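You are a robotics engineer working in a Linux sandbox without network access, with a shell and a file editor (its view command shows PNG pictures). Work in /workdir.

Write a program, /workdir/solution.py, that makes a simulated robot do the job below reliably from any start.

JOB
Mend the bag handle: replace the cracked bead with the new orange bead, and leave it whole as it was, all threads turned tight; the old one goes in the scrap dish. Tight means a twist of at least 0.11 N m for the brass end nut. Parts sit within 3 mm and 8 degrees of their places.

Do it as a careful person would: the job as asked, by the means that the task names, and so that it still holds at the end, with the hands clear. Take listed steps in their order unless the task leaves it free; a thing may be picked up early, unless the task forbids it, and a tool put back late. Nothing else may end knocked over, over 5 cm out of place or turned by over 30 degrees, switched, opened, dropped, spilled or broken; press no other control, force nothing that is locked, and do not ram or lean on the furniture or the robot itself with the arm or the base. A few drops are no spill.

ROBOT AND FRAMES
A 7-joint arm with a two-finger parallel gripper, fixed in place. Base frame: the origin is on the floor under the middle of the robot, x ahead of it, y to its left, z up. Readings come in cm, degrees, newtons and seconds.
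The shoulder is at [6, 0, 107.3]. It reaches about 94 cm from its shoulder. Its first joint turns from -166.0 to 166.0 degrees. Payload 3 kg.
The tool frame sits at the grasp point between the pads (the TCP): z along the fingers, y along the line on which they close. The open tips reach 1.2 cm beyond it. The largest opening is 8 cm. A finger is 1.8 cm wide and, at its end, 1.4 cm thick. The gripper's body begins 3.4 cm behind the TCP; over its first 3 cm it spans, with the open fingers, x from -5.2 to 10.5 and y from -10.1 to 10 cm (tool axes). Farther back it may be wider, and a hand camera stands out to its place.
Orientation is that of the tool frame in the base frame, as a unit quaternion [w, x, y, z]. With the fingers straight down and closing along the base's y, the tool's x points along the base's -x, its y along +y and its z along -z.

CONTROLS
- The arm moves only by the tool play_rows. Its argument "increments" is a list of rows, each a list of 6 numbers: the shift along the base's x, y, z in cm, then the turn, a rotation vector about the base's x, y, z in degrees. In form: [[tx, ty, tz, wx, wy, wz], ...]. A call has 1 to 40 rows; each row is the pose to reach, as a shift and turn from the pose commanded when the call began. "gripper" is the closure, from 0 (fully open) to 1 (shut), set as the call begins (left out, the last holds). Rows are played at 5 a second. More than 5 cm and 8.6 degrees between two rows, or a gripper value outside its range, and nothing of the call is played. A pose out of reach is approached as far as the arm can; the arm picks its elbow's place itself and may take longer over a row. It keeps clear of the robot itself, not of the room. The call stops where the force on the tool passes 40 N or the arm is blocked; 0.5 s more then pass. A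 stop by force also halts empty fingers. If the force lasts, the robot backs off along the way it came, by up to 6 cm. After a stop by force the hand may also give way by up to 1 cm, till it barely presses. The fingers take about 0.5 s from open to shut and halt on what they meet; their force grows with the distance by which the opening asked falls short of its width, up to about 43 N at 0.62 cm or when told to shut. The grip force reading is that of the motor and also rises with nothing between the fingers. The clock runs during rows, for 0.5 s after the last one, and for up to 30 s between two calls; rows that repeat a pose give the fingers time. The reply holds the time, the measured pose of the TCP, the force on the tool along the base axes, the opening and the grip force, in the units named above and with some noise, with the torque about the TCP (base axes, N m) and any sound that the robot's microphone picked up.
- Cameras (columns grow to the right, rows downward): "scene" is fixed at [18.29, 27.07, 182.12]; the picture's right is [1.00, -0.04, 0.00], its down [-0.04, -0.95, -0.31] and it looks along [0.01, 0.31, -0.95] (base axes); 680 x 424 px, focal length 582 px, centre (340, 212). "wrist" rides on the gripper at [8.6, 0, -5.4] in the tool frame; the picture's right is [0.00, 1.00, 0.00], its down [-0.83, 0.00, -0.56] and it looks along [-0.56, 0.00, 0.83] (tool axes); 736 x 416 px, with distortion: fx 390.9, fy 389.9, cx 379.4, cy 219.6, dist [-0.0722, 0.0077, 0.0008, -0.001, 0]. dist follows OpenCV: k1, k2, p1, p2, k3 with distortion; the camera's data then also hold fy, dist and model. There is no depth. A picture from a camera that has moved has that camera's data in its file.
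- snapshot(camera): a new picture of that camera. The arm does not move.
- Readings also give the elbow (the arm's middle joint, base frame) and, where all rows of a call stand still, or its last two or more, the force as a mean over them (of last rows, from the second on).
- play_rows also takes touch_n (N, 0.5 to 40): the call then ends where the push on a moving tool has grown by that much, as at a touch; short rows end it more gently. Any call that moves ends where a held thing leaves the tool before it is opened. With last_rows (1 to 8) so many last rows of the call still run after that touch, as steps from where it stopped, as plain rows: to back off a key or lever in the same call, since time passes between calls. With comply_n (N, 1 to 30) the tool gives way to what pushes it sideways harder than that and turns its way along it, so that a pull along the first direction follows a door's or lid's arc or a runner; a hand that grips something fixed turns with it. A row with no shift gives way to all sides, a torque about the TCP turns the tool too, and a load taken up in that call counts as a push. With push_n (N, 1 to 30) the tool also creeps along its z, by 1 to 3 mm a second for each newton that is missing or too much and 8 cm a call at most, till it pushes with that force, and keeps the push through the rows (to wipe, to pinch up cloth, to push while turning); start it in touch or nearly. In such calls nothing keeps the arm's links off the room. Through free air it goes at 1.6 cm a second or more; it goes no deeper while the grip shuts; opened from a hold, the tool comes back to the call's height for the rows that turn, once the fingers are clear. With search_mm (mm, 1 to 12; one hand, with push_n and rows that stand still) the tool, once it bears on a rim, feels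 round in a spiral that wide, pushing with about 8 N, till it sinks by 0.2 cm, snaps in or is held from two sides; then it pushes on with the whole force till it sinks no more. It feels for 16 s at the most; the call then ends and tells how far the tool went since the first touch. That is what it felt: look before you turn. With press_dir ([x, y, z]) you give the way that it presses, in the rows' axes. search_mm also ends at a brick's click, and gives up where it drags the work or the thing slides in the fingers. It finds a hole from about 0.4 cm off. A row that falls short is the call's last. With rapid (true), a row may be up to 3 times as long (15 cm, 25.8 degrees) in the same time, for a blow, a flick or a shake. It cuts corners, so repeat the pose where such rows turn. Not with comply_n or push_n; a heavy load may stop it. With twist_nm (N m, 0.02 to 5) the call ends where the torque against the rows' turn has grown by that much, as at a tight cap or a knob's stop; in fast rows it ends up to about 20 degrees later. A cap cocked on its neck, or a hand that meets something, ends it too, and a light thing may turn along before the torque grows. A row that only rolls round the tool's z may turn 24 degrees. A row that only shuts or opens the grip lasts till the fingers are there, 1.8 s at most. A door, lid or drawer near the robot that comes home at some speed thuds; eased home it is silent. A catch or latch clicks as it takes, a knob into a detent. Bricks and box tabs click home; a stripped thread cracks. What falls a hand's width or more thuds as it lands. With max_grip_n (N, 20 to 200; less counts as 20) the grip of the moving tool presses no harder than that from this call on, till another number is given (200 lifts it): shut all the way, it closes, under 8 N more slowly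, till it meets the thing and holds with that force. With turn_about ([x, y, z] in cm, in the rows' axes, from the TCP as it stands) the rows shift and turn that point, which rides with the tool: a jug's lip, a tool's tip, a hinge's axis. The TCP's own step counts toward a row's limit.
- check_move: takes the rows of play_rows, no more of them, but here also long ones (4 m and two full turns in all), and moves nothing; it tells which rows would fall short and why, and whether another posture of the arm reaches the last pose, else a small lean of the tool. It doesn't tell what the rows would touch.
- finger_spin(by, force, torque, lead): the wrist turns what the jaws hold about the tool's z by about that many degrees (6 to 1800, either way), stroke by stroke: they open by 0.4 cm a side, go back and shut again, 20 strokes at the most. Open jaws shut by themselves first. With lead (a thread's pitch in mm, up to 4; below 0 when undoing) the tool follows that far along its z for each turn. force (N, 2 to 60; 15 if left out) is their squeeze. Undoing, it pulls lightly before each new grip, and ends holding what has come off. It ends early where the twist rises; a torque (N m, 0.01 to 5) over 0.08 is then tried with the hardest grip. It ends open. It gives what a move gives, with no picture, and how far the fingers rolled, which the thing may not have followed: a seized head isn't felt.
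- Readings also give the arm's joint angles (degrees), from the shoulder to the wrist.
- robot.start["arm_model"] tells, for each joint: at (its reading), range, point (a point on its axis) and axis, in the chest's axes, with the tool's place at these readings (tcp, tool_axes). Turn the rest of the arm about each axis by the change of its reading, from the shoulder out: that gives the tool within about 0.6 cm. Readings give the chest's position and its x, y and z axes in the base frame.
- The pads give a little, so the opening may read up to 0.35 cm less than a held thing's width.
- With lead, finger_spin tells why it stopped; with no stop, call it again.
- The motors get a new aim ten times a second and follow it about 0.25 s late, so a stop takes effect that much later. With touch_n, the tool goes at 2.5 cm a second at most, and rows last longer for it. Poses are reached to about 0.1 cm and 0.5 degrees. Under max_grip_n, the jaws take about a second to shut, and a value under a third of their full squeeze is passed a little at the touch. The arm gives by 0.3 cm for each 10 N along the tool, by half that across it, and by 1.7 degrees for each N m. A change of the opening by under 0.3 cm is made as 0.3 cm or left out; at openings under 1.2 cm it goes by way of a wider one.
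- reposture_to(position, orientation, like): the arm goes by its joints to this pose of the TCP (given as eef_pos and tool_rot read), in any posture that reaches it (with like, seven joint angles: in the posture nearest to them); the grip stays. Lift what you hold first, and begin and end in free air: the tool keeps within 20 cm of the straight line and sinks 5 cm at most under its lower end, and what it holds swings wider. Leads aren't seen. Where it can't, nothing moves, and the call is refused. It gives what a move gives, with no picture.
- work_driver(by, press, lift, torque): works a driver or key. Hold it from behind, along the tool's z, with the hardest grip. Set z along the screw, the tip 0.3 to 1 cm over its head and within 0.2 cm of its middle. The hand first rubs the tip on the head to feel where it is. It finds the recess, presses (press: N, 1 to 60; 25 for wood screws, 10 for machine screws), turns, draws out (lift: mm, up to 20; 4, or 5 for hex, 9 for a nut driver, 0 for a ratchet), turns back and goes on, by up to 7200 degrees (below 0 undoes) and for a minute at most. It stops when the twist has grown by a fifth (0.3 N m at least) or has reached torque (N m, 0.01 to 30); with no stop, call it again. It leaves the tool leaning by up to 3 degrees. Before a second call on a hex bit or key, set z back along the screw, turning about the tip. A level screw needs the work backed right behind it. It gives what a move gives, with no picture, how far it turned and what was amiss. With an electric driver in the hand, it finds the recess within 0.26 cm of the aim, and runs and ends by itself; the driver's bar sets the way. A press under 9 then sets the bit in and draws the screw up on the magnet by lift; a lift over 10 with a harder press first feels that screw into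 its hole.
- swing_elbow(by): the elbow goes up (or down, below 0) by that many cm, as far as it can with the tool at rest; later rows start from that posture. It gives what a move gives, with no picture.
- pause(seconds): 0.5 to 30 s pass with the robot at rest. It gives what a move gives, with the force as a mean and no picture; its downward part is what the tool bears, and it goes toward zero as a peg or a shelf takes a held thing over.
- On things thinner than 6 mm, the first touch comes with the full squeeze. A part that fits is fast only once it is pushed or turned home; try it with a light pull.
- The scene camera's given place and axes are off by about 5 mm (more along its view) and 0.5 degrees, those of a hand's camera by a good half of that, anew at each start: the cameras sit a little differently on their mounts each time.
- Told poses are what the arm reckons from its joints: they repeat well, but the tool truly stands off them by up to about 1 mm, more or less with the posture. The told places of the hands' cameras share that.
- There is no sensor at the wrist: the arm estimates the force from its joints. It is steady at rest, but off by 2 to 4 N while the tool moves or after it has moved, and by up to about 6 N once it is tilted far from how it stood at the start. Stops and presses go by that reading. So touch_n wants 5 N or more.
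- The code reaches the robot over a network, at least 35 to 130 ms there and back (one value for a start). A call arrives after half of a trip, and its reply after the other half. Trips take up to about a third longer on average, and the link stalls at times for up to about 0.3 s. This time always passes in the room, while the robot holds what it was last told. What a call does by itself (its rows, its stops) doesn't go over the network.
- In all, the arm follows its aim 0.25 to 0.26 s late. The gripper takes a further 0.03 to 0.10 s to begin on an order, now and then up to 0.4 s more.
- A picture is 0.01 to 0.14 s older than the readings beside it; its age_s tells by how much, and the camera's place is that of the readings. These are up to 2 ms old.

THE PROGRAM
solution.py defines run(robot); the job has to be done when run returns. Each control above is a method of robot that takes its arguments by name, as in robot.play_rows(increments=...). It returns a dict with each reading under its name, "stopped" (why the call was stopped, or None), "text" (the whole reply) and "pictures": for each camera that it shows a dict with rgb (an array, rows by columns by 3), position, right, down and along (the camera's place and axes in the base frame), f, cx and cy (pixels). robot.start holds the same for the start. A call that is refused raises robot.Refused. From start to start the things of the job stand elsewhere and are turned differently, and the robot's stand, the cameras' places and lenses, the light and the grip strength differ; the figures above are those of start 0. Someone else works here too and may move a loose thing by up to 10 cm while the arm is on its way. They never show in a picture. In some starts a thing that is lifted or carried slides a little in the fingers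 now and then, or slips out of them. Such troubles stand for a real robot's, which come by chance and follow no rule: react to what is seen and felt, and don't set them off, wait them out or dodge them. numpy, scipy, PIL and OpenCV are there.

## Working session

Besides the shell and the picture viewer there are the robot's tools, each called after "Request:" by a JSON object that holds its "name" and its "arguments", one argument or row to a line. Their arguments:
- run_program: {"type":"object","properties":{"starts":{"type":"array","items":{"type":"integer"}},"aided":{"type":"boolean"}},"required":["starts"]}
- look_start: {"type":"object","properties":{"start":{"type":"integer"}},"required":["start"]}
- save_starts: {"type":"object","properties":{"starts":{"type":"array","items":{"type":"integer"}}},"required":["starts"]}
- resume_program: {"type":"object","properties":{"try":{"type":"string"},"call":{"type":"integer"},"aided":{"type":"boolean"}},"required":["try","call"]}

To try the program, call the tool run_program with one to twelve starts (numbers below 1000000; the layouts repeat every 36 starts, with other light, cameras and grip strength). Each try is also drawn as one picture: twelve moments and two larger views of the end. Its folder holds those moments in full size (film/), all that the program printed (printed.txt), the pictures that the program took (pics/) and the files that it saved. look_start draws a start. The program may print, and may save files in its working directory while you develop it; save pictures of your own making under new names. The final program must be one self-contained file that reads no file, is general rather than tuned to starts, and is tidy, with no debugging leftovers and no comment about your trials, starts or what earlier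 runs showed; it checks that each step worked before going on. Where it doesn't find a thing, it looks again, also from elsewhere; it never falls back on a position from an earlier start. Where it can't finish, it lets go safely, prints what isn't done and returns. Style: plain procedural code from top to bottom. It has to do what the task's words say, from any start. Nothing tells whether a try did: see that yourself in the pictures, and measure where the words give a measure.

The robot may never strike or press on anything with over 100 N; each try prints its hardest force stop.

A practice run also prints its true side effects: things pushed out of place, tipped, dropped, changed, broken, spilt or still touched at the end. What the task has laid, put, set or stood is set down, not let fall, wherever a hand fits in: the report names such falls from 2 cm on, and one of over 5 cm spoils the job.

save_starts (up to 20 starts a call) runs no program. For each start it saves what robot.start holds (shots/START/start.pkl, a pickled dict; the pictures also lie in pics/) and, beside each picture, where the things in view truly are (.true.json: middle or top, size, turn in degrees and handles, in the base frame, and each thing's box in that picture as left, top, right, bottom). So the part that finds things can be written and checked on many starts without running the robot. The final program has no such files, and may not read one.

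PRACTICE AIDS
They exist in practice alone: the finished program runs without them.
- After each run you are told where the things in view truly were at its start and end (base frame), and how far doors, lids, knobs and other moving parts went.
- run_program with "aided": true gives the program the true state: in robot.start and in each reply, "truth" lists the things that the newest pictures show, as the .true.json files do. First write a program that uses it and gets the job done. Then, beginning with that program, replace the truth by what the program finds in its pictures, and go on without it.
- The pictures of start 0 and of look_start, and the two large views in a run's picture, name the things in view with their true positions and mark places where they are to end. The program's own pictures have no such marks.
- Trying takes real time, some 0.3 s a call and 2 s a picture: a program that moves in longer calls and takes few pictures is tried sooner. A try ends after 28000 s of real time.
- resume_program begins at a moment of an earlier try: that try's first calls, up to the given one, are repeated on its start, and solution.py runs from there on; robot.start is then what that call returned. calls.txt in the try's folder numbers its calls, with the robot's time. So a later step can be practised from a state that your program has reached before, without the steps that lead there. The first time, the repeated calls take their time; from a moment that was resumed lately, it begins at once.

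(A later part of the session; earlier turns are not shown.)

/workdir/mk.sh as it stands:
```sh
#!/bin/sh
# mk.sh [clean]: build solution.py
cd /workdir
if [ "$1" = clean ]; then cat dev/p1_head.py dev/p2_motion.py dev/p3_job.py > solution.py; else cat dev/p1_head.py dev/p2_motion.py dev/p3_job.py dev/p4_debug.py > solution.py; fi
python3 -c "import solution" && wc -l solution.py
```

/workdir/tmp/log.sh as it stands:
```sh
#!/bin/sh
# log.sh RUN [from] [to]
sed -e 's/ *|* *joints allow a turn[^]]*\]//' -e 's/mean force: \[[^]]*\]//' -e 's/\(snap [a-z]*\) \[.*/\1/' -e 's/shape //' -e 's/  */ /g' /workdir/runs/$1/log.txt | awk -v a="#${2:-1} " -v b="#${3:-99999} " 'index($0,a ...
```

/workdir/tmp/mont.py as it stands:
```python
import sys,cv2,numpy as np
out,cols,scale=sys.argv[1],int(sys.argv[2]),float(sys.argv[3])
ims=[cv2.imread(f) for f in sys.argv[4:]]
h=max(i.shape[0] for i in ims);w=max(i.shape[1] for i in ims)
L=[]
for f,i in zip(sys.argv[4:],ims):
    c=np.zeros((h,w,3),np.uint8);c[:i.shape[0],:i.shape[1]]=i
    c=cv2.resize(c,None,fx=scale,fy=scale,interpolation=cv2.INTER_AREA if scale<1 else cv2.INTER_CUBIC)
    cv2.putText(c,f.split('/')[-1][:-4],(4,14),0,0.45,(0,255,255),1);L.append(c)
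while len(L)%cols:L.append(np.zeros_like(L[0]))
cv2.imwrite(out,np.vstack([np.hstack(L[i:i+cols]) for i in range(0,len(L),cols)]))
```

Request:
{"name": "run_program", "arguments": {
  "starts": [132,133,134,135,136,137,138,139,140,141,142,143]
}}

```text
start 132: the program ran to its end; ended at 668 s after 202 calls; force stops 0; side effects: none; picture: runs/045_start132/film.png
truly, at the start (base frame, cm): cream bead middle [50.5, 55.0, 78.3], turned 0.0 degrees; green bead middle [50.5, 55.0, 80.5], turned 0.0 degrees; orange bead middle [18.0, 48.5, 75.6], turned 0.0 degrees; green bead middle [50.5, 55.0, 84.9], turned 0.0 degrees; cream bead middle [50.5, 55.0, 87.1], turned 0.0 degrees; handle rod middle [50.5, 55.0, 81.7], turned 0.0 degrees; brass end nut middle [50.5, 55.0, 89.8], turned 0.0 degrees; cracked bead middle [50.5, 55.0, 82.7], turned 0.0 degrees; scrap dish top [17.5, 62.5, 74.5], turned 0.0 degrees
truly, at the end (base frame, cm): cream bead middle [50.5, 55.0, 78.3], turned 0.0 degrees; green bead middle [50.5, 55.0, 80.5], turned 0.0 degrees; orange bead middle [50.5, 55.0, 82.7], turned -20.0 degrees; green bead middle [50.5, 55.0, 84.9], turned 22.0 degrees; cream bead middle [50.5, 55.0, 87.1], turned 0.0 degrees; brass end nut middle [50.5, 55.0, 89.8], turned -174.0 degrees; cracked bead middle [17.4, 62.7, 75.6], turned 5.0 degrees; scrap dish top [17.5, 62.6, 74.5], turned 0.0 degrees; scrap dish middle [17.5, 62.6, 75.3], turned 0.0 degrees; bead tray middle [22.5, 47.5, 74.5], turned 0.0 degrees; bag handle leaflet middle [15.5, 87.4, 87.3], turned 5.0 degrees
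The handle is mended, its nut is tight and the cracked bead is in the scrap dish.

start 133: the program ran to its end; ended at 697 s after 215 calls; force stops 0; side effects: none; picture: runs/045_start133/film.png
truly, at the start (base frame, cm): cream bead middle [45.5, 65.0, 78.3], turned 0.0 degrees; green bead middle [45.5, 65.0, 80.5], turned 0.0 degrees; orange bead middle [13.0, 58.5, 75.6], turned 0.0 degrees; green bead middle [45.5, 65.0, 84.9], turned 0.0 degrees; cream bead middle [45.5, 65.0, 87.1], turned 0.0 degrees; handle rod middle [45.5, 65.0, 81.7], turned 0.0 degrees; brass end nut middle [45.5, 65.0, 89.8], turned 0.0 degrees; cracked bead middle [45.5, 65.0, 82.7], turned 0.0 degrees; scrap dish top [12.5, 72.5, 74.5], turned 0.0 degrees; bead tray middle [17.5, 57.5, 74.5], turned 0.0 degrees
truly, at the end (base frame, cm): cream bead middle [45.5, 65.0, 78.3], turned 0.0 degrees; green bead middle [45.5, 65.0, 80.5], turned 0.0 degrees; orange bead middle [45.5, 65.0, 82.7], turned -22.0 degrees; green bead middle [45.5, 65.0, 84.9], turned -15.0 degrees; cream bead middle [45.5, 65.0, 87.1], turned 33.0 degrees; handle rod middle [45.5, 65.0, 81.7], turned 0.0 degrees; brass end nut middle [45.5, 65.0, 89.8], turned -1.0 degrees; cracked bead middle [12.6, 72.5, 75.6], turned -41.0 degrees; scrap dish top [12.5, 72.5, 74.5], turned 0.0 degrees; scrap dish middle [12.5, 72.5, 75.3], turned 0.0 degrees; bead tray middle [17.5, 57.5, 74.5], turned 0.0 degrees; bag handle leaflet middle [14.0, 101.2, 87.3], turned -6.0 degrees
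Setback in taking the green bead off: the part slipped out of the fingers.
The handle is mended, its nut is tight and the cracked bead is in the scrap dish.

start 134: the program ran to its end; ended at 717 s after 225 calls; force stops 0; side effects: none; picture: runs/045_start134/film.png
truly, at the start (base frame, cm): cream bead middle [35.5, 65.0, 78.3], turned 0.0 degrees; green bead middle [35.5, 65.0, 80.5], turned 0.0 degrees; orange bead middle [3.0, 58.5, 75.6], turned 0.0 degrees; green bead middle [35.5, 65.0, 84.9], turned 0.0 degrees; cream bead middle [35.5, 65.0, 87.1], turned 0.0 degrees; handle rod middle [35.5, 65.0, 81.7], turned 0.0 degrees; brass end nut middle [35.5, 65.0, 89.8], turned 0.0 degrees; cracked bead middle [35.5, 65.0, 82.7], turned 0.0 degrees; scrap dish top [23.6, 68.5, 74.5], turned -103.0 degrees
truly, at the end (base frame, cm): cream bead middle [35.5, 65.0, 78.3], turned 0.0 degrees; green bead middle [35.5, 65.0, 80.5], turned 0.0 degrees; orange bead middle [35.5, 65.0, 82.7], turned -55.0 degrees; green bead middle [35.5, 65.0, 84.9], turned -6.0 degrees; cream bead middle [35.5, 65.0, 87.1], turned -22.0 degrees; handle rod middle [35.5, 65.0, 81.7], turned 0.0 degrees; brass end nut middle [35.5, 65.0, 89.8], turned -178.0 degrees; cracked bead middle [23.6, 68.4, 75.6], turned -25.0 degrees; scrap dish top [23.6, 68.5, 74.5], turned -103.0 degrees; scrap dish middle [23.6, 68.5, 75.3], turned -103.0 degrees; bead tray middle [7.5, 57.5, 74.5], turned 0.0 degrees; bag handle leaflet middle [-5.7, 92.1, 87.3], turned -2.0 degrees; repair slip middle [44.5, 88.0, 74.0], turned 7.0 degrees
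Setback in threading the green bead: the green part is no longer where it was.
Setback in threading the green bead: the part slipped out of the fingers.
The handle is mended, its nut is tight and the cracked bead is in the scrap dish.

start 135: the program ran to its end; ended at 709 s after 214 calls; force stops 0; side effects: none; picture: runs/045_start135/film.png
truly, at the start (base frame, cm): cream bead middle [50.5, 60.0, 78.3], turned 0.0 degrees; green bead middle [50.5, 60.0, 80.5], turned 0.0 degrees; orange bead middle [18.0, 53.5, 75.6], turned 0.0 degrees; green bead middle [50.5, 60.0, 84.9], turned 0.0 degrees; cream bead middle [50.5, 60.0, 87.1], turned 0.0 degrees; handle rod middle [50.5, 60.0, 81.7], turned 0.0 degrees; brass end nut middle [50.5, 60.0, 89.8], turned 0.0 degrees; cracked bead middle [50.5, 60.0, 82.7], turned 0.0 degrees; scrap dish top [40.0, 66.3, 74.5], turned -87.0 degrees; bead tray middle [22.5, 52.5, 74.5], turned 0.0 degrees
truly, at the end (base frame, cm): cream bead middle [50.5, 60.0, 78.3], turned 0.0 degrees; green bead middle [50.5, 60.0, 80.5], turned 0.0 degrees; orange bead middle [50.5, 60.0, 82.7], turned -21.0 degrees; green bead middle [50.5, 60.0, 84.9], turned 85.0 degrees; cream bead middle [50.5, 60.0, 87.1], turned -18.0 degrees; handle rod middle [50.5, 60.0, 81.7], turned 0.0 degrees; brass end nut middle [50.5, 60.0, 89.8], turned 5.0 degrees; cracked bead middle [39.9, 66.4, 75.6], turned 12.0 degrees; scrap dish top [40.0, 66.3, 74.5], turned -87.0 degrees; scrap dish middle [40.0, 66.3, 75.3], turned -87.0 degrees; bead tray middle [22.5, 52.5, 74.5], turned 0.0 degrees; bag handle leaflet middle [10.8, 89.7, 87.3], turned -4.0 degrees; repair slip middle [59.5, 83.0, 74.0], turned 7.0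 degrees; clutch bag middle [56.4, 95.6, 81.6], turned -12.0 degrees
Setback in threading the green bead: the green part is no longer where it was.
The handle is mended, its nut is tight and the cracked bead is in the scrap dish.

start 136: the program ran to its end; ended at 671 s after 201 calls; force stops 0; side effects: none; picture: runs/045_start136/film.png
truly, at the start (base frame, cm): cream bead middle [64.0, 20.9, 78.3], turned -45.0 degrees; green bead middle [64.0, 20.9, 80.5], turned -45.0 degrees; orange bead middle [36.4, 39.2, 75.6], turned -45.0 degrees; green bead middle [64.0, 20.9, 84.9], turned -45.0 degrees; cream bead middle [64.0, 20.9, 87.1], turned -45.0 degrees; handle rod middle [64.0, 20.9, 81.7], turned -45.0 degrees; brass end nut middle [64.0, 20.9, 89.8], turned -45.0 degrees; cracked bead middle [64.0, 20.9, 82.7], turned -45.0 degrees; scrap dish top [61.7, 32.3, 74.5], turned 46.0 degrees
truly, at the end (base frame, cm): cream bead middle [64.0, 20.9, 78.3], turned -45.0 degrees; green bead middle [64.0, 20.9, 80.5], turned -45.0 degrees; orange bead middle [64.0, 20.9, 82.7], turned -78.0 degrees; green bead middle [64.0, 20.9, 84.9], turned -54.0 degrees; cream bead middle [64.0, 20.9, 87.1], turned -51.0 degrees; handle rod middle [64.0, 20.9, 81.7], turned -45.0 degrees; brass end nut middle [64.0, 20.9, 89.8], turned 139.0 degrees; cracked bead middle [61.7, 32.3, 75.6], turned -53.0 degrees; scrap dish top [61.7, 32.3, 74.5], turned 46.0 degrees; scrap dish middle [61.7, 32.3, 75.3], turned 46.0 degrees; bead tray middle [38.9, 35.4, 74.5], turned -45.0 degrees; bag handle leaflet middle [53.5, 71.9, 87.3], turned -24.0 degrees; repair slip middle [86.6, 30.8, 74.0], turned -38.0 degrees; clutch bag middle [93.4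, 41.9, 81.6], turned -57.0 degrees
The handle is mended, its nut is tight and the cracked bead is in the scrap dish.

start 137: the program ran to its end; ended at 831 s after 246 calls; force stops 0; side effects: none; picture: runs/045_start137/film.png
truly, at the start (base frame, cm): cream bead middle [45.5, 70.0, 78.3], turned 0.0 degrees; green bead middle [45.5, 70.0, 80.5], turned 0.0 degrees; orange bead middle [13.0, 63.5, 75.6], turned 0.0 degrees; green bead middle [45.5, 70.0, 84.9], turned 0.0 degrees; cream bead middle [45.5, 70.0, 87.1], turned 0.0 degrees; handle rod middle [45.5, 70.0, 81.7], turned 0.0 degrees; brass end nut middle [45.5, 70.0, 89.8], turned 0.0 degrees; cracked bead middle [45.5, 70.0, 82.7], turned 0.0 degrees; scrap dish top [34.7, 73.3, 74.5], turned 85.0 degrees
truly, at the end (base frame, cm): cream bead middle [45.5, 70.0, 78.3], turned 0.0 degrees; green bead middle [45.5, 70.0, 80.5], turned 0.0 degrees; orange bead middle [45.5, 70.0, 82.7], turned -12.0 degrees; green bead middle [45.5, 70.0, 84.9], turned -2.0 degrees; cream bead middle [45.5, 70.0, 87.1], turned -14.0 degrees; handle rod middle [45.5, 70.0, 81.7], turned 0.0 degrees; brass end nut middle [45.5, 70.0, 89.8], turned 0.0 degrees; cracked bead middle [34.6, 73.2, 75.6], turned 5.0 degrees; scrap dish top [34.7, 73.4, 74.5], turned 85.0 degrees; scrap dish middle [34.7, 73.4, 75.3], turned 85.0 degrees; bead tray middle [17.5, 62.5, 74.5], turned 0.0 degrees; bag handle leaflet middle [15.4, 94.1, 87.3], turned -8.0 degrees; repair slip middle [54.5, 93.0, 74.0], turned 7.0 degrees
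Setback in threading the green bead: the green part is no longer where it was.
Setback in screwing the nut tight: the nut did not come tight.
The handle is mended, its nut is tight and the cracked bead is in the scrap dish.

start 138: the program ran to its end; ended at 466 s after 155 calls; force stops 0; side effects: handle end on the floor; picture: runs/045_start138/film.png
truly, at the start (base frame, cm): cream bead middle [50.5, 60.0, 78.3], turned 0.0 degrees; green bead middle [50.5, 60.0, 80.5], turned 0.0 degrees; orange bead middle [18.0, 53.5, 75.6], turned 0.0 degrees; green bead middle [50.5, 60.0, 84.9], turned 0.0 degrees; cream bead middle [50.5, 60.0, 87.1], turned 0.0 degrees; handle rod middle [50.5, 60.0, 81.7], turned 0.0 degrees; brass end nut middle [50.5, 60.0, 89.8], turned 0.0 degrees; cracked bead middle [50.5, 60.0, 82.7], turned 0.0 degrees; scrap dish top [17.5, 67.5, 74.5], turned 0.0 degrees; bead tray middle [22.5, 52.5, 74.5], turned 0.0 degrees
truly, at the end (base frame, cm): cream bead middle [50.5, 60.0, 78.3], turned 0.0 degrees; green bead middle [50.5, 60.0, 80.5], turned 0.0 degrees; orange bead middle [18.0, 53.5, 75.6], turned 0.0 degrees; green bead middle [50.5, 60.0, 84.9], turned 0.0 degrees; cream bead middle [50.5, 60.0, 87.1], turned 0.0 degrees; brass end nut middle [70.5, 28.7, 0.9], turned 82.0 degrees; cracked bead middle [50.5, 60.0, 82.7], turned 0.0 degrees; scrap dish top [17.5, 67.5, 74.5], turned 0.0 degrees; bead tray middle [22.5, 52.5, 74.5], turned 0.0 degrees
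Setback in taking the nut off: something is in the way of the nut part.
Setback in taking the nut off: something is in the way of the nut part.
Setback in taking the nut off: something is in the way of the nut part.
Setback in taking the nut off: the part slipped out of the fingers.
Setback in taking the nut off: the nut part was not found.
Setback in taking the nut off: the nut part was not found.
Setback in taking the nut off: the nut part was not found.
Setback in taking the nut off: the nut part was not found.
Setback in taking the nut off: the nut part was not found.
Setback in taking the nut off: the nut part was not found.
Not done: taking the nut off, taking the cream bead off, taking the green bead off, scrapping the cracked bead, threading the orange bead, threading the green bead, threading the cream bead, screwing the nut tight, checking the scrap dish.

start 139: the program ran to its end; ended at 678 s after 206 calls; force stops 0; side effects: none; picture: runs/045_start139/film.png
truly, at the start (base frame, cm): cream bead middle [50.5, 60.0, 78.3], turned 0.0 degrees; green bead middle [50.5, 60.0, 80.5], turned 0.0 degrees; orange bead middle [18.0, 53.5, 75.6], turned 0.0 degrees; green bead middle [50.5, 60.0, 84.9], turned 0.0 degrees; cream bead middle [50.5, 60.0, 87.1], turned 0.0 degrees; handle rod middle [50.5, 60.0, 81.7], turned 0.0 degrees; brass end nut middle [50.5, 60.0, 89.8], turned 0.0 degrees; cracked bead middle [50.5, 60.0, 82.7], turned 0.0 degrees; scrap dish top [17.5, 67.5, 74.5], turned 0.0 degrees; bead tray middle [22.5, 52.5, 74.5], turned 0.0 degrees; scrap dish middle [17.5, 67.5, 75.3], turned 0.0 degrees
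truly, at the end (base frame, cm): cream bead middle [50.5, 60.0, 78.3], turned 0.0 degrees; green bead middle [50.5, 60.0, 80.5], turned 0.0 degrees; orange bead middle [50.5, 60.0, 82.7], turned -22.0 degrees; green bead middle [50.5, 60.0, 84.9], turned 0.0 degrees; cream bead middle [50.5, 60.0, 87.1], turned 0.0 degrees; handle rod middle [50.5, 60.0, 81.7], turned 0.0 degrees; brass end nut middle [50.5, 60.0, 89.8], turned 177.0 degrees; cracked bead middle [17.6, 67.5, 75.6], turned -3.0 degrees; scrap dish top [17.5, 67.5, 74.5], turned 0.0 degrees; scrap dish middle [17.5, 67.5, 75.3], turned 0.0 degrees; bead tray middle [22.5, 52.5, 74.5], turned 0.0 degrees; bag handle leaflet middle [8.7, 92.5, 87.3], turned 1.0 degrees
The handle is mended, its nut is tight and the cracked bead is in the scrap dish.

start 140: the program ran to its end; ended at 658 s after 201 calls; force stops 0; side effects: none; picture: runs/045_start140/film.png
truly, at the start (base frame, cm): cream bead middle [40.5, 60.0, 78.3], turned 0.0 degrees; green bead middle [40.5, 60.0, 80.5], turned 0.0 degrees; orange bead middle [8.0, 53.5, 75.6], turned 0.0 degrees; green bead middle [40.5, 60.0, 84.9], turned 0.0 degrees; cream bead middle [40.5, 60.0, 87.1], turned 0.0 degrees; handle rod middle [40.5, 60.0, 81.7], turned 0.0 degrees; brass end nut middle [40.5, 60.0, 89.8], turned 0.0 degrees; cracked bead middle [40.5, 60.0, 82.7], turned 0.0 degrees; scrap dish top [7.5, 67.5, 74.5], turned 0.0 degrees; bead tray middle [12.5, 52.5, 74.5], turned 0.0 degrees
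truly, at the end (base frame, cm): cream bead middle [40.5, 60.0, 78.3], turned 0.0 degrees; green bead middle [40.5, 60.0, 80.5], turned 0.0 degrees; orange bead middle [40.5, 60.0, 82.7], turned -27.0 degrees; green bead middle [40.5, 60.0, 84.9], turned -2.0 degrees; cream bead middle [40.5, 60.0, 87.1], turned -2.0 degrees; handle rod middle [40.5, 60.0, 81.7], turned 0.0 degrees; brass end nut middle [40.5, 60.0, 89.8], turned -175.0 degrees; cracked bead middle [7.5, 67.5, 75.6], turned -1.0 degrees; scrap dish top [7.5, 67.5, 74.5], turned 0.0 degrees; scrap dish middle [7.5, 67.5, 75.3], turned 0.0 degrees; bead tray middle [12.5, 52.5, 74.5], turned 0.0 degrees; bag handle leaflet middle [7.5, 89.0, 87.3], turned -9.0 degrees
The handle is mended, its nut is tight and the cracked bead is in the scrap dish.

start 141: the program ran to its end; ended at 675 s after 202 calls; force stops 0; side effects: none; picture: runs/045_start141/film.png
truly, at the start (base frame, cm): cream bead middle [45.5, 60.0, 78.3], turned 0.0 degrees; green bead middle [45.5, 60.0, 80.5], turned 0.0 degrees; orange bead middle [13.0, 53.5, 75.6], turned 0.0 degrees; green bead middle [45.5, 60.0, 84.9], turned 0.0 degrees; cream bead middle [45.5, 60.0, 87.1], turned 0.0 degrees; handle rod middle [45.5, 60.0, 81.7], turned 0.0 degrees; brass end nut middle [45.5, 60.0, 89.8], turned 0.0 degrees; cracked bead middle [45.5, 60.0, 82.7], turned 0.0 degrees; scrap dish top [12.5, 67.5, 74.5], turned 0.0 degrees
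truly, at the end (base frame, cm): cream bead middle [45.5, 60.0, 78.3], turned 0.0 degrees; green bead middle [45.5, 60.0, 80.5], turned 4.0 degrees; orange bead middle [45.5, 60.0, 82.7], turned -24.0 degrees; green bead middle [45.5, 60.0, 84.9], turned 1.0 degrees; cream bead middle [45.5, 60.0, 87.1], turned 0.0 degrees; handle rod middle [45.5, 60.0, 81.7], turned 0.0 degrees; brass end nut middle [45.5, 60.0, 89.8], turned -175.0 degrees; cracked bead middle [12.3, 67.4, 75.6], turned 47.0 degrees; scrap dish top [12.5, 67.5, 74.5], turned 0.0 degrees; scrap dish middle [12.5, 67.5, 75.3], turned 0.0 degrees; bag handle leaflet middle [13.0, 85.4, 87.3], turned 6.0 degrees; bead tray middle [17.5, 52.5, 74.5], turned 0.0 degrees
The handle is mended, its nut is tight and the cracked bead is in the scrap dish.

start 142: the program ran to its end; ended at 668 s after 201 calls; force stops 0; side effects: none; picture: runs/045_start142/film.png
truly, at the start (base frame, cm): cream bead middle [45.5, 60.0, 78.3], turned 0.0 degrees; green bead middle [45.5, 60.0, 80.5], turned 0.0 degrees; orange bead middle [13.0, 53.5, 75.6], turned 0.0 degrees; green bead middle [45.5, 60.0, 84.9], turned 0.0 degrees; cream bead middle [45.5, 60.0, 87.1], turned 0.0 degrees; handle rod middle [45.5, 60.0, 81.7], turned 0.0 degrees; brass end nut middle [45.5, 60.0, 89.8], turned 0.0 degrees; cracked bead middle [45.5, 60.0, 82.7], turned 0.0 degrees; scrap dish top [35.3, 55.0, 74.5], turned -16.0 degrees; bead tray middle [17.5, 52.5, 74.5], turned 0.0 degrees; scrap dish middle [35.3, 55.0, 75.3], turned -16.0 degrees
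truly, at the end (base frame, cm): cream bead middle [45.5, 60.0, 78.3], turned 0.0 degrees; green bead middle [45.5, 60.0, 80.5], turned 0.0 degrees; orange bead middle [45.5, 60.0, 82.7], turned -18.0 degrees; green bead middle [45.5, 60.0, 84.9], turned 0.0 degrees; cream bead middle [45.5, 60.0, 87.1], turned -2.0 degrees; handle rod middle [45.5, 60.0, 81.7], turned 0.0 degrees; brass end nut middle [45.5, 60.0, 89.8], turned -175.0 degrees; cracked bead middle [34.9, 54.9, 75.6], turned 6.0 degrees; scrap dish top [35.3, 55.0, 74.5], turned -16.0 degrees; scrap dish middle [35.3, 55.0, 75.3], turned -16.0 degrees; bead tray middle [17.5, 52.5, 74.5], turned 0.0 degrees; bag handle leaflet middle [15.7, 87.7, 87.3], turned -4.0 degrees
The handle is mended, its nut is tight and the cracked bead is in the scrap dish.

start 143: the program ran to its end; ended at 672 s after 200 calls; force stops 0; side effects: none; picture: runs/045_start143/film.png
truly, at the start (base frame, cm): cream bead middle [67.5, 24.4, 78.3], turned -45.0 degrees; green bead middle [67.5, 24.4, 80.5], turned -45.0 degrees; orange bead middle [40.0, 42.8, 75.6], turned -45.0 degrees; green bead middle [67.5, 24.4, 84.9], turned -45.0 degrees; cream bead middle [67.5, 24.4, 87.1], turned -45.0 degrees; handle rod middle [67.5, 24.4, 81.7], turned -45.0 degrees; brass end nut middle [67.5, 24.4, 89.8], turned -45.0 degrees; cracked bead middle [67.5, 24.4, 82.7], turned -45.0 degrees; scrap dish top [49.5, 53.0, 74.5], turned -45.0 degrees
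truly, at the end (base frame, cm): cream bead middle [67.5, 24.4, 78.3], turned -45.0 degrees; green bead middle [67.5, 24.4, 80.5], turned -45.0 degrees; orange bead middle [67.5, 24.4, 82.7], turned -75.0 degrees; green bead middle [67.5, 24.4, 84.9], turned -51.0 degrees; cream bead middle [67.5, 24.4, 87.1], turned -51.0 degrees; handle rod middle [67.5, 24.4, 81.7], turned -45.0 degrees; brass end nut middle [67.5, 24.4, 89.8], turned -42.0 degrees; cracked bead middle [49.4, 53.1, 75.6], turned -5.0 degrees; scrap dish top [49.5, 53.0, 74.5], turned -45.0 degrees; scrap dish middle [49.5, 53.0, 75.3], turned -45.0 degrees; bead tray middle [42.4, 38.9, 74.5], turned -45.0 degrees; bag handle leaflet middle [65.3, 66.5, 87.3], turned -44.0 degrees
The handle is mended, its nut is tight and the cracked bead is in the scrap dish.
```

```bash
cd /workdir; sed -n 1,100p runs/045_start138/calls.txt | tr '\n' ';'; ls runs/045_start138/pics | grep png | tr '\n' ' '
```

```text
1 0.1 s snapshot;2 3.9 s play_rows;3 4.0 s snapshot;4 7.8 s play_rows;5 7.8 s snapshot;6 12.0 s play_rows;7 13.6 s play_rows;8 13.7 s snapshot;9 16.9 s play_rows;10 16.9 s snapshot;11 18.7 s play_rows;12 18.8 s snapshot;13 23.2 s play_rows;14 23.2 s snapshot;15 37.8 s play_rows;16 40.2 s play_rows;17 40.2 s snapshot;18 42.5 s play_rows;19 42.6 s snapshot;20 43.8 s play_rows;21 43.8 s snapshot;22 45.5 s play_rows;23 45.5 s snapshot;24 50.3 s play_rows;25 52.5 s play_rows;26 52.5 s snapshot;27 54.1 s play_rows;28 55.3 s play_rows;29 56.7 s play_rows;30 58.0 s play_rows;31 121.8 s finger_spin;32 122.9 s swing_elbow;33 194.1 s finger_spin;34 195.3 s swing_elbow;35 224.9 s finger_spin;36 226.1 s play_rows;37 227.2 s play_rows;38 228.7 s swing_elbow;39 229.6 s play_rows;40 233.0 s play_rows;41 233.1 s snapshot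;42 233.9 s check_move;43 237.7 s play_rows;44 243.9 s play_rows;45 245.6 s play_rows;46 248.0 s play_rows;47 251.9 s play_rows;48 251.9 s snapshot;49 252.8 s check_move;50 256.7 s play_rows;51 262.9 s play_rows;52 264.6 s play_rows;53 266.9 s play_rows;54 270.7 s play_rows;55 270.8 s snapshot;56 271.6 s check_move;57 275.5 s play_rows;58 281.7 s play_rows;59 283.4 s play_rows;60 285.7 s play_rows;61 289.5 s play_rows;62 289.5 s snapshot;63 290.5 s check_move;64 293.6 s play_rows;65 296.0 s play_rows;66 296.1 s snapshot;67 297.4 s play_rows;68 301.7 s play_rows;69 303.7 s play_rows;70 303.7 s snapshot;71 305.9 s play_rows;72 306.0 s snapshot;73 308.8 s play_rows;74 308.8 s snapshot;75 313.4 s play_rows;76 313.4 s snapshot;77 317.8 s play_rows;78 320.2 s play_rows;79 320.3 s snapshot;80 325.0 s play_rows;81 325.1 s snapshot;82 326.3 s play_rows;83 330.5 s play_rows;84 332.5 s play_rows;85 332.6 s snapshot;86 334.8 s play_rows;87 334.8 s snapshot;88 337.6 s play_rows;89 337.7 s snapshot;90 342.3 s play_rows;91 342.4 s snapshot;92 346.8 s play_rows;93 349.2 s play_rows;94 349.2 s snapshot;95 354.0 s play_rows;96 354.1 s snapshot;97 355.2 s play_rows;98 359.5 s play_rows;99 361.4 s play_rows;100 361.5 s snapshot;000_scene.png 000_wrist.png 001_scene.png 003_wrist.png 006_wrist.png 010_wrist.png 012_wrist.png 015_wrist.png 017_wrist.png 021_wrist.png 023_wrist.png 026_wrist.png 028_wrist.png 032_wrist.png 051_wrist.png 060_wrist.png 068_wrist.png 076_wrist.png 080_wrist.png 085_wrist.png 087_wrist.png 089_wrist.png 092_wrist.png 095_wrist.png 097_wrist.png 102_wrist.png 104_wrist.png 106_wrist.png 108_wrist.png 112_wrist.png 114_wrist.png 118_wrist.png 120_wrist.png 122_wrist.png 125_wrist.png 128_wrist.png 130_wrist.png 134_wrist.png 137_wrist.png 139_wrist.png 141_wrist.png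 144_wrist.png 146_wrist.png 151_wrist.png 153_wrist.png 155_wrist.png 157_wrist.png 160_wrist.png 163_wrist.png 167_wrist.png 169_wrist.png 171_wrist.png 173_wrist.png 177_wrist.png 
```

View /workdir/runs/045_start138/film.png

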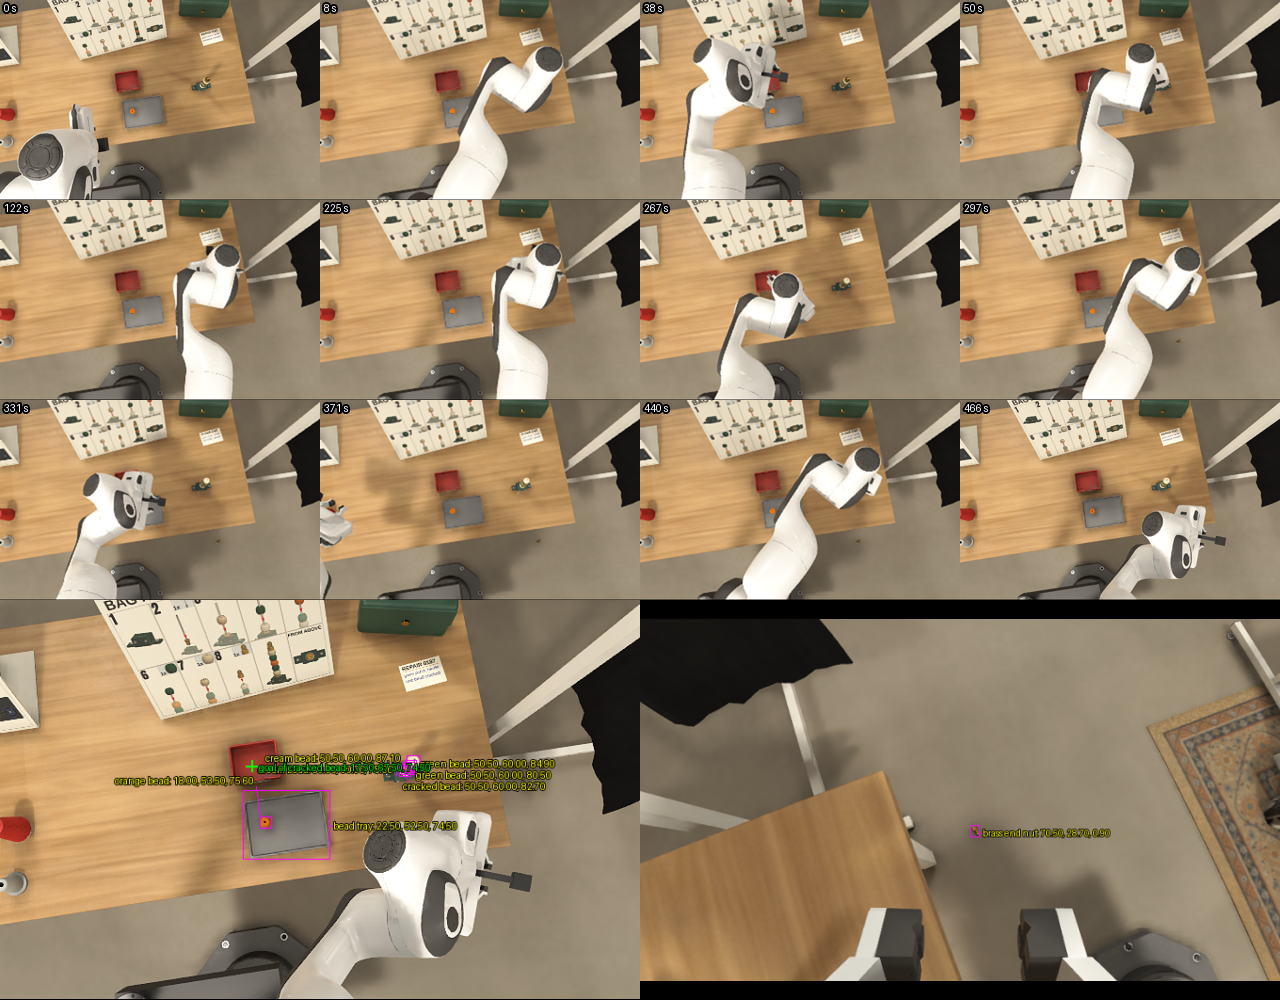

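```bash
cd /workdir && python3 tmp/mont.py tmp/m.png 2 1.0 runs/045_start138/pics/{051,060,068,076}_wrist.png runs/045_start139/pics/$(ls runs/045_start139/pics | grep -E '05._wrist.png' | head -1) runs/045_start138/pics/080_wrist.png
```

```text
(no output)
```

View /workdir/tmp/m.png

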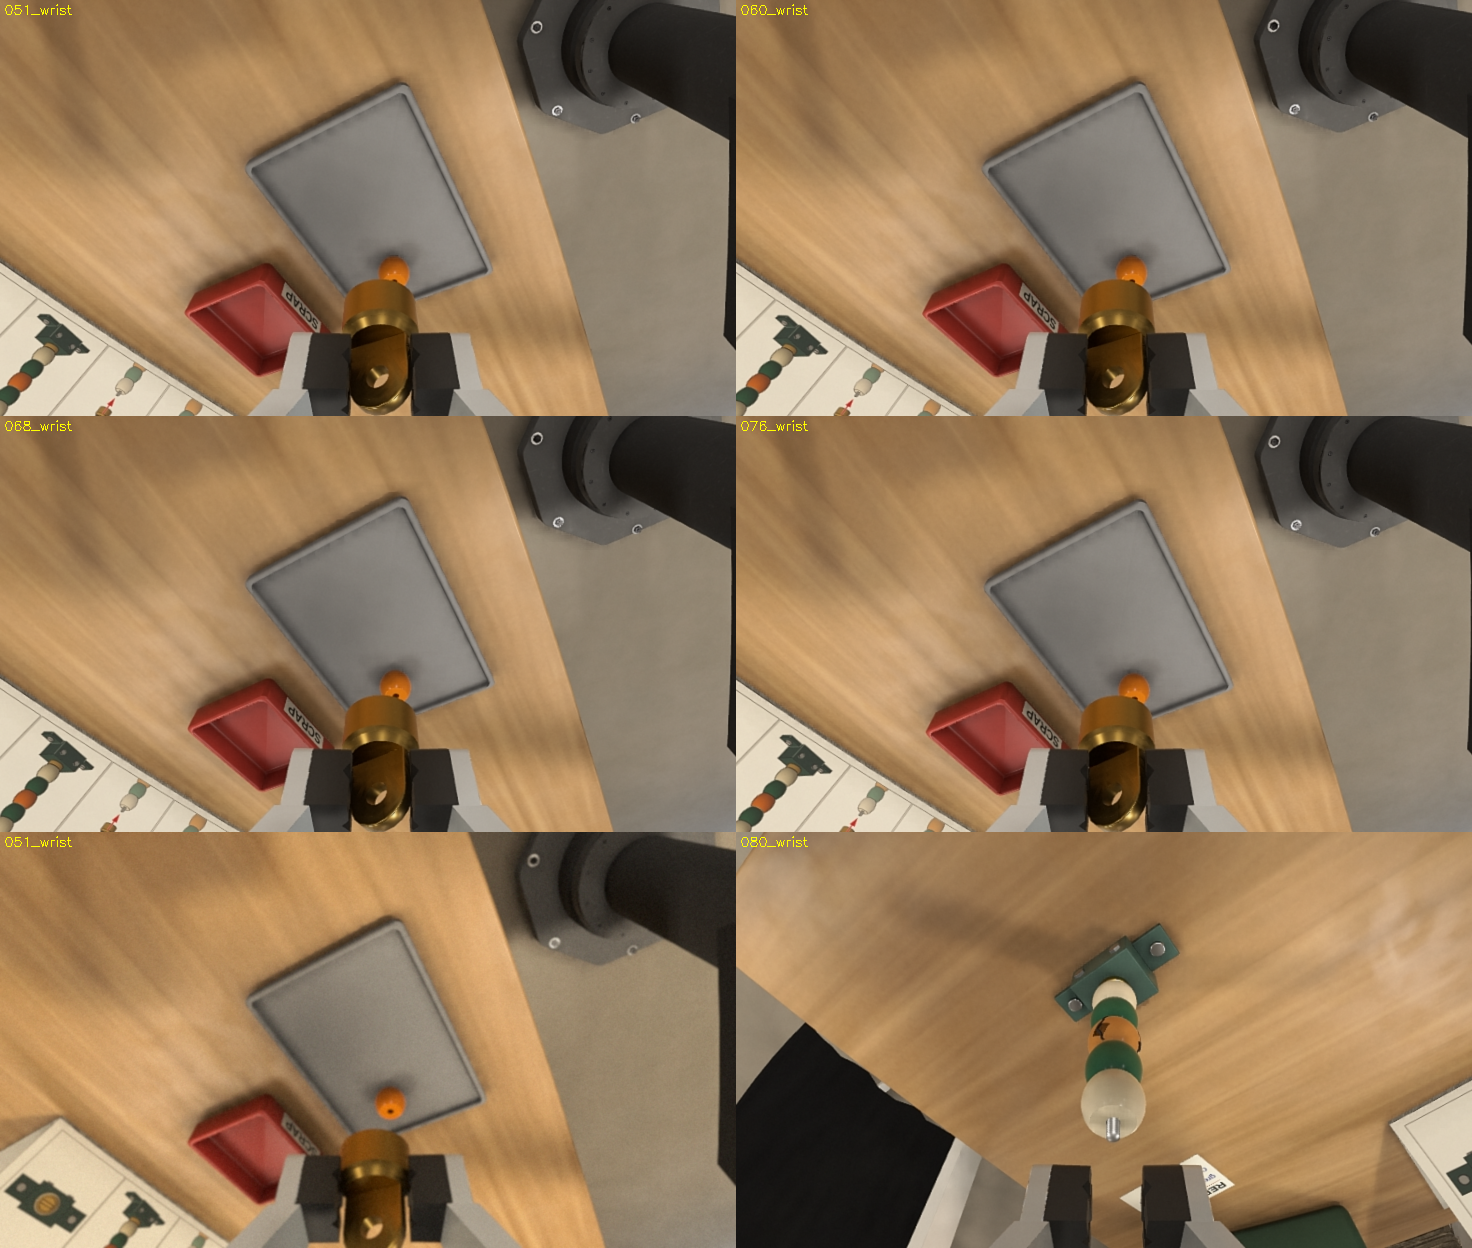

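```bash
cd /workdir && ./mk.sh && cat tmp/lg.sh && cat tmp/dv.py
```

```text
1464 solution.py
#!/bin/sh
# lg.sh RUN from to NAME : compact log keeping only the truth of NAME
W=${W:-210} /workdir/tmp/log.sh $1 $2 $3 | python3 -c "
import sys,re
keep='$4'
for l in sys.stdin:
    if re.search('spot_box|tone_at|every row|find_box|spot_parts|find_part|see_again|= grip|pick_up ->',l): continue
    l=re.sub(r'(orang|green|cream|crack|brass)\[[^ ]* ?',lambda m:m.group(0) if m.group(1) in keep else '',l)
    l=re.sub(r'= measure_part.*->','= meas',l); l=re.sub(r' t\d+ ',' ',l).replace('play_r ','').replace(\"'\",'')
    print(l.rstrip())
"
import sys,glob,json,pickle,cv2,numpy as np,re,time
exec(open('/workdir/dev/p1_head.py').read()+open('/workdir/dev/p2_motion.py').read()+open('/workdir/dev/p3_job.py').read())
np.set_printoptions(precision=3,suppress=True,linewidth=200)
_C={}
def files(run):
    if run not in _C:
        calls=[int(m) for m in re.findall(r'#(\d+) snap',open(f'/workdir/runs/{run}/log.txt').read())]
        fs=[f for f in sorted(glob.glob(f'/workdir/runs/{run}/pics/*.png')) if '/000_' not in f]
        _C[run]=dict(zip(calls,fs[len(fs)-len(calls):])),pickle.load(open(f'/workdir/runs/{run}/state.pkl','rb'))
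    return _C[run]
def rawpic(run,n):
    f=files(run)[0][n];d=json.load(open(f[:-3]+'json'));d['rgb']=cv2.imread(f)[...,::-1];return d
def get(run,n):
    "-> pic, hand, site as the program had them"
    hand,site=files(run)[1][n];hand=dict(hand)
    class R:
        def snapshot(s,camera): return {'pictures':{camera:rawpic(run,n)}}
    hand['robot']=R()
    return (look(hand) if 'wrist' in files(run)[0][n] else look_scene(hand)),hand,site
def draw(pic,shape=(),k=3,half=(70,70),mid=None,label=''):
    if mid is None:
        px=np.vstack([project(pic,p) for p,_ in shape]);mid=(px.min(0)+px.max(0))/2
    c=np.array(mid);half=np.array(half)
    M=np.float32([[k,0,(half[0]-c[0])*k],[0,k,(half[1]-c[1])*k]])
    im=cv2.warpAffine(np.ascontiguousarray(pic['rgb'][...,::-1]).astype(np.uint8),M,tuple(int(2*h*k) for h in half),flags=cv2.INTER_CUBIC)
    for p,kind in shape:
        a,b,_=stations(project(pic,p))
        for u in mark_pixels(pic,p,a,b): cv2.circle(im,tuple(int(v) for v in np.round((u-c+half)*k*16)),12,(255,0,255) if kind!='cover' else (255,255,0),-1,cv2.LINE_AA,4)
    cv2.putText(im,str(label),(3,14),0,.45,(0,255,255),1);return im
def full(run,n,k=.7):
    im=cv2.resize(cv2.imread(files(run)[0][n]),(int(736*k),int(416*k)),interpolation=cv2.INTER_AREA);cv2.putText(im,f'{run[4:]} #{n}',(3,14),0,.45,(0,255,255),1);return im
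def sheet(L,cols,name='/workdir/tmp/c.png'):
    L=list(L)
    while len(L)%cols:L.append(np.zeros_like(L[0]))
    cv2.imwrite(name,np.vstack([np.hstack(L[i:i+cols]) for i in range(0,len(L),cols)]))
if __name__=='__main__':
    run=sys.argv[1];ns=[int(a) for a in sys.argv[2:]];sheet([full(run,n,.8 if len(ns)>4 else 1) for n in ns],2 if len(ns)<=4 else 3)
```

Request:
{"name": "run_program", "arguments": {
  "starts": [138,134,135,137],
  "aided": true
}}

```text
start 138: the program ran to its end; ended at 733 s after 227 calls; force stops 0; side effects: none; picture: runs/046_start138/film.png
truly, at the start (base frame, cm): cream bead middle [50.5, 60.0, 78.3], turned 0.0 degrees; green bead middle [50.5, 60.0, 80.5], turned 0.0 degrees; orange bead middle [18.0, 53.5, 75.6], turned 0.0 degrees; green bead middle [50.5, 60.0, 84.9], turned 0.0 degrees; cream bead middle [50.5, 60.0, 87.1], turned 0.0 degrees; handle rod middle [50.5, 60.0, 81.7], turned 0.0 degrees; brass end nut middle [50.5, 60.0, 89.8], turned 0.0 degrees; cracked bead middle [50.5, 60.0, 82.7], turned 0.0 degrees; scrap dish top [17.5, 67.5, 74.5], turned 0.0 degrees; bead tray middle [22.5, 52.5, 74.5], turned 0.0 degrees
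truly, at the end (base frame, cm): cream bead middle [50.5, 60.0, 78.3], turned -89.0 degrees; green bead middle [50.5, 60.0, 80.5], turned 52.0 degrees; orange bead middle [50.5, 60.0, 82.7], turned -38.0 degrees; green bead middle [50.5, 60.0, 84.9], turned -83.0 degrees; cream bead middle [50.5, 60.0, 87.1], turned 75.0 degrees; brass end nut middle [50.5, 60.0, 89.8], turned -10.0 degrees; cracked bead middle [17.4, 68.1, 75.6], turned -18.0 degrees; scrap dish top [17.6, 68.1, 74.5], turned 0.0 degrees; scrap dish middle [17.6, 68.1, 75.3], turned 0.0 degrees; bead tray middle [22.5, 52.5, 74.5], turned 0.0 degrees; bag handle leaflet middle [16.7, 93.1, 87.3], turned 7.0 degrees
#184 Setback in screwing the nut tight: the part slipped out of the fingers.
The handle is mended, its nut is tight and the cracked bead is in the scrap dish.

start 134: the program ran to its end; ended at 889 s after 311 calls; force stops 0; side effects: none; picture: runs/046_start134/film.png
truly, at the start (base frame, cm): cream bead middle [35.5, 65.0, 78.3], turned 0.0 degrees; green bead middle [35.5, 65.0, 80.5], turned 0.0 degrees; orange bead middle [3.0, 58.5, 75.6], turned 0.0 degrees; green bead middle [35.5, 65.0, 84.9], turned 0.0 degrees; cream bead middle [35.5, 65.0, 87.1], turned 0.0 degrees; handle rod middle [35.5, 65.0, 81.7], turned 0.0 degrees; brass end nut middle [35.5, 65.0, 89.8], turned 0.0 degrees; cracked bead middle [35.5, 65.0, 82.7], turned 0.0 degrees; scrap dish top [23.6, 68.5, 74.5], turned -103.0 degrees
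truly, at the end (base frame, cm): cream bead middle [35.5, 65.0, 78.3], turned 0.0 degrees; green bead middle [35.5, 65.0, 80.5], turned 0.0 degrees; orange bead middle [35.5, 65.0, 82.7], turned -50.0 degrees; green bead middle [35.5, 65.0, 84.9], turned -7.0 degrees; cream bead middle [35.5, 65.0, 87.1], turned 4.0 degrees; handle rod middle [35.5, 65.0, 81.7], turned 0.0 degrees; brass end nut middle [35.5, 65.0, 89.8], turned -179.0 degrees; cracked bead middle [23.6, 68.6, 75.6], turned -25.0 degrees; scrap dish top [23.6, 68.5, 74.5], turned -103.0 degrees; scrap dish middle [23.6, 68.5, 75.3], turned -103.0 degrees; bead tray middle [7.4, 58.0, 74.5], turned 0.0 degrees; bag handle leaflet middle [-5.7, 92.1, 87.3], turned -2.0 degrees; repair slip middle [44.5, 88.0, 74.0], turned 7.0 degrees
#153 Setback in threading the cream bead: the cream part is no longer where it was.
#167 Setback in threading the cream bead: the cream part is no longer where it was.
#183 Setback in threading the cream bead: the cream part was not found.
#231 Setback in screwing the nut tight: the part slipped out of the fingers.
#247 Setback in screwing the nut tight: the nut part needs a new grip.
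#268 Setback in screwing the nut tight: the nut part needs a new grip.
The handle is mended, its nut is tight and the cracked bead is in the scrap dish.

start 135: the program ran to its end; ended at 696 s after 210 calls; force stops 0; side effects: none; picture: runs/046_start135/film.png
truly, at the start (base frame, cm): cream bead middle [50.5, 60.0, 78.3], turned 0.0 degrees; green bead middle [50.5, 60.0, 80.5], turned 0.0 degrees; orange bead middle [18.0, 53.5, 75.6], turned 0.0 degrees; green bead middle [50.5, 60.0, 84.9], turned 0.0 degrees; cream bead middle [50.5, 60.0, 87.1], turned 0.0 degrees; handle rod middle [50.5, 60.0, 81.7], turned 0.0 degrees; brass end nut middle [50.5, 60.0, 89.8], turned 0.0 degrees; cracked bead middle [50.5, 60.0, 82.7], turned 0.0 degrees; scrap dish top [40.0, 66.3, 74.5], turned -87.0 degrees; bead tray middle [22.5, 52.5, 74.5], turned 0.0 degrees
truly, at the end (base frame, cm): cream bead middle [50.5, 60.0, 78.3], turned -1.0 degrees; green bead middle [50.5, 60.0, 80.5], turned -1.0 degrees; orange bead middle [50.5, 60.0, 82.7], turned -24.0 degrees; green bead middle [50.5, 60.0, 84.9], turned -17.0 degrees; cream bead middle [50.5, 60.0, 87.1], turned 1.0 degrees; handle rod middle [50.5, 60.0, 81.7], turned 0.0 degrees; brass end nut middle [50.5, 60.0, 89.8], turned -174.0 degrees; cracked bead middle [39.8, 66.4, 75.6], turned -5.0 degrees; scrap dish top [40.0, 66.3, 74.5], turned -87.0 degrees; scrap dish middle [40.0, 66.3, 75.3], turned -87.0 degrees; bead tray middle [22.5, 52.5, 74.5], turned 0.0 degrees; bag handle leaflet middle [10.8, 89.7, 87.3], turned -4.0 degrees; repair slip middle [59.5, 83.0, 74.0], turned 7.0 degrees; clutch bag middle [56.4, 95.6, 81.6], turned -12.0 degrees
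The handle is mended, its nut is tight and the cracked bead is in the scrap dish.

start 137: the program ran to its end; ended at 709 s after 213 calls; force stops 0; side effects: none; picture: runs/046_start137/film.png
truly, at the start (base frame, cm): cream bead middle [45.5, 70.0, 78.3], turned 0.0 degrees; green bead middle [45.5, 70.0, 80.5], turned 0.0 degrees; orange bead middle [13.0, 63.5, 75.6], turned 0.0 degrees; green bead middle [45.5, 70.0, 84.9], turned 0.0 degrees; cream bead middle [45.5, 70.0, 87.1], turned 0.0 degrees; handle rod middle [45.5, 70.0, 81.7], turned 0.0 degrees; brass end nut middle [45.5, 70.0, 89.8], turned 0.0 degrees; cracked bead middle [45.5, 70.0, 82.7], turned 0.0 degrees; scrap dish top [34.7, 73.3, 74.5], turned 85.0 degrees
truly, at the end (base frame, cm): cream bead middle [45.5, 70.0, 78.3], turned 0.0 degrees; green bead middle [45.5, 70.0, 80.5], turned 0.0 degrees; orange bead middle [45.5, 70.0, 82.7], turned -1.0 degrees; green bead middle [45.5, 70.0, 84.9], turned -1.0 degrees; cream bead middle [45.5, 70.0, 87.1], turned -2.0 degrees; handle rod middle [45.5, 70.0, 81.7], turned 0.0 degrees; brass end nut middle [45.5, 70.0, 89.8], turned 178.0 degrees; cracked bead middle [34.5, 73.2, 75.6], turned 7.0 degrees; scrap dish top [34.7, 73.3, 74.5], turned 85.0 degrees; scrap dish middle [34.7, 73.3, 75.3], turned 85.0 degrees; bead tray middle [17.5, 62.5, 74.5], turned 0.0 degrees; bag handle leaflet middle [15.4, 94.1, 87.3], turned -8.0 degrees; repair slip middle [54.5, 93.0, 74.0], turned 7.0 degrees
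The handle is mended, its nut is tight and the cracked bead is in the scrap dish.
```

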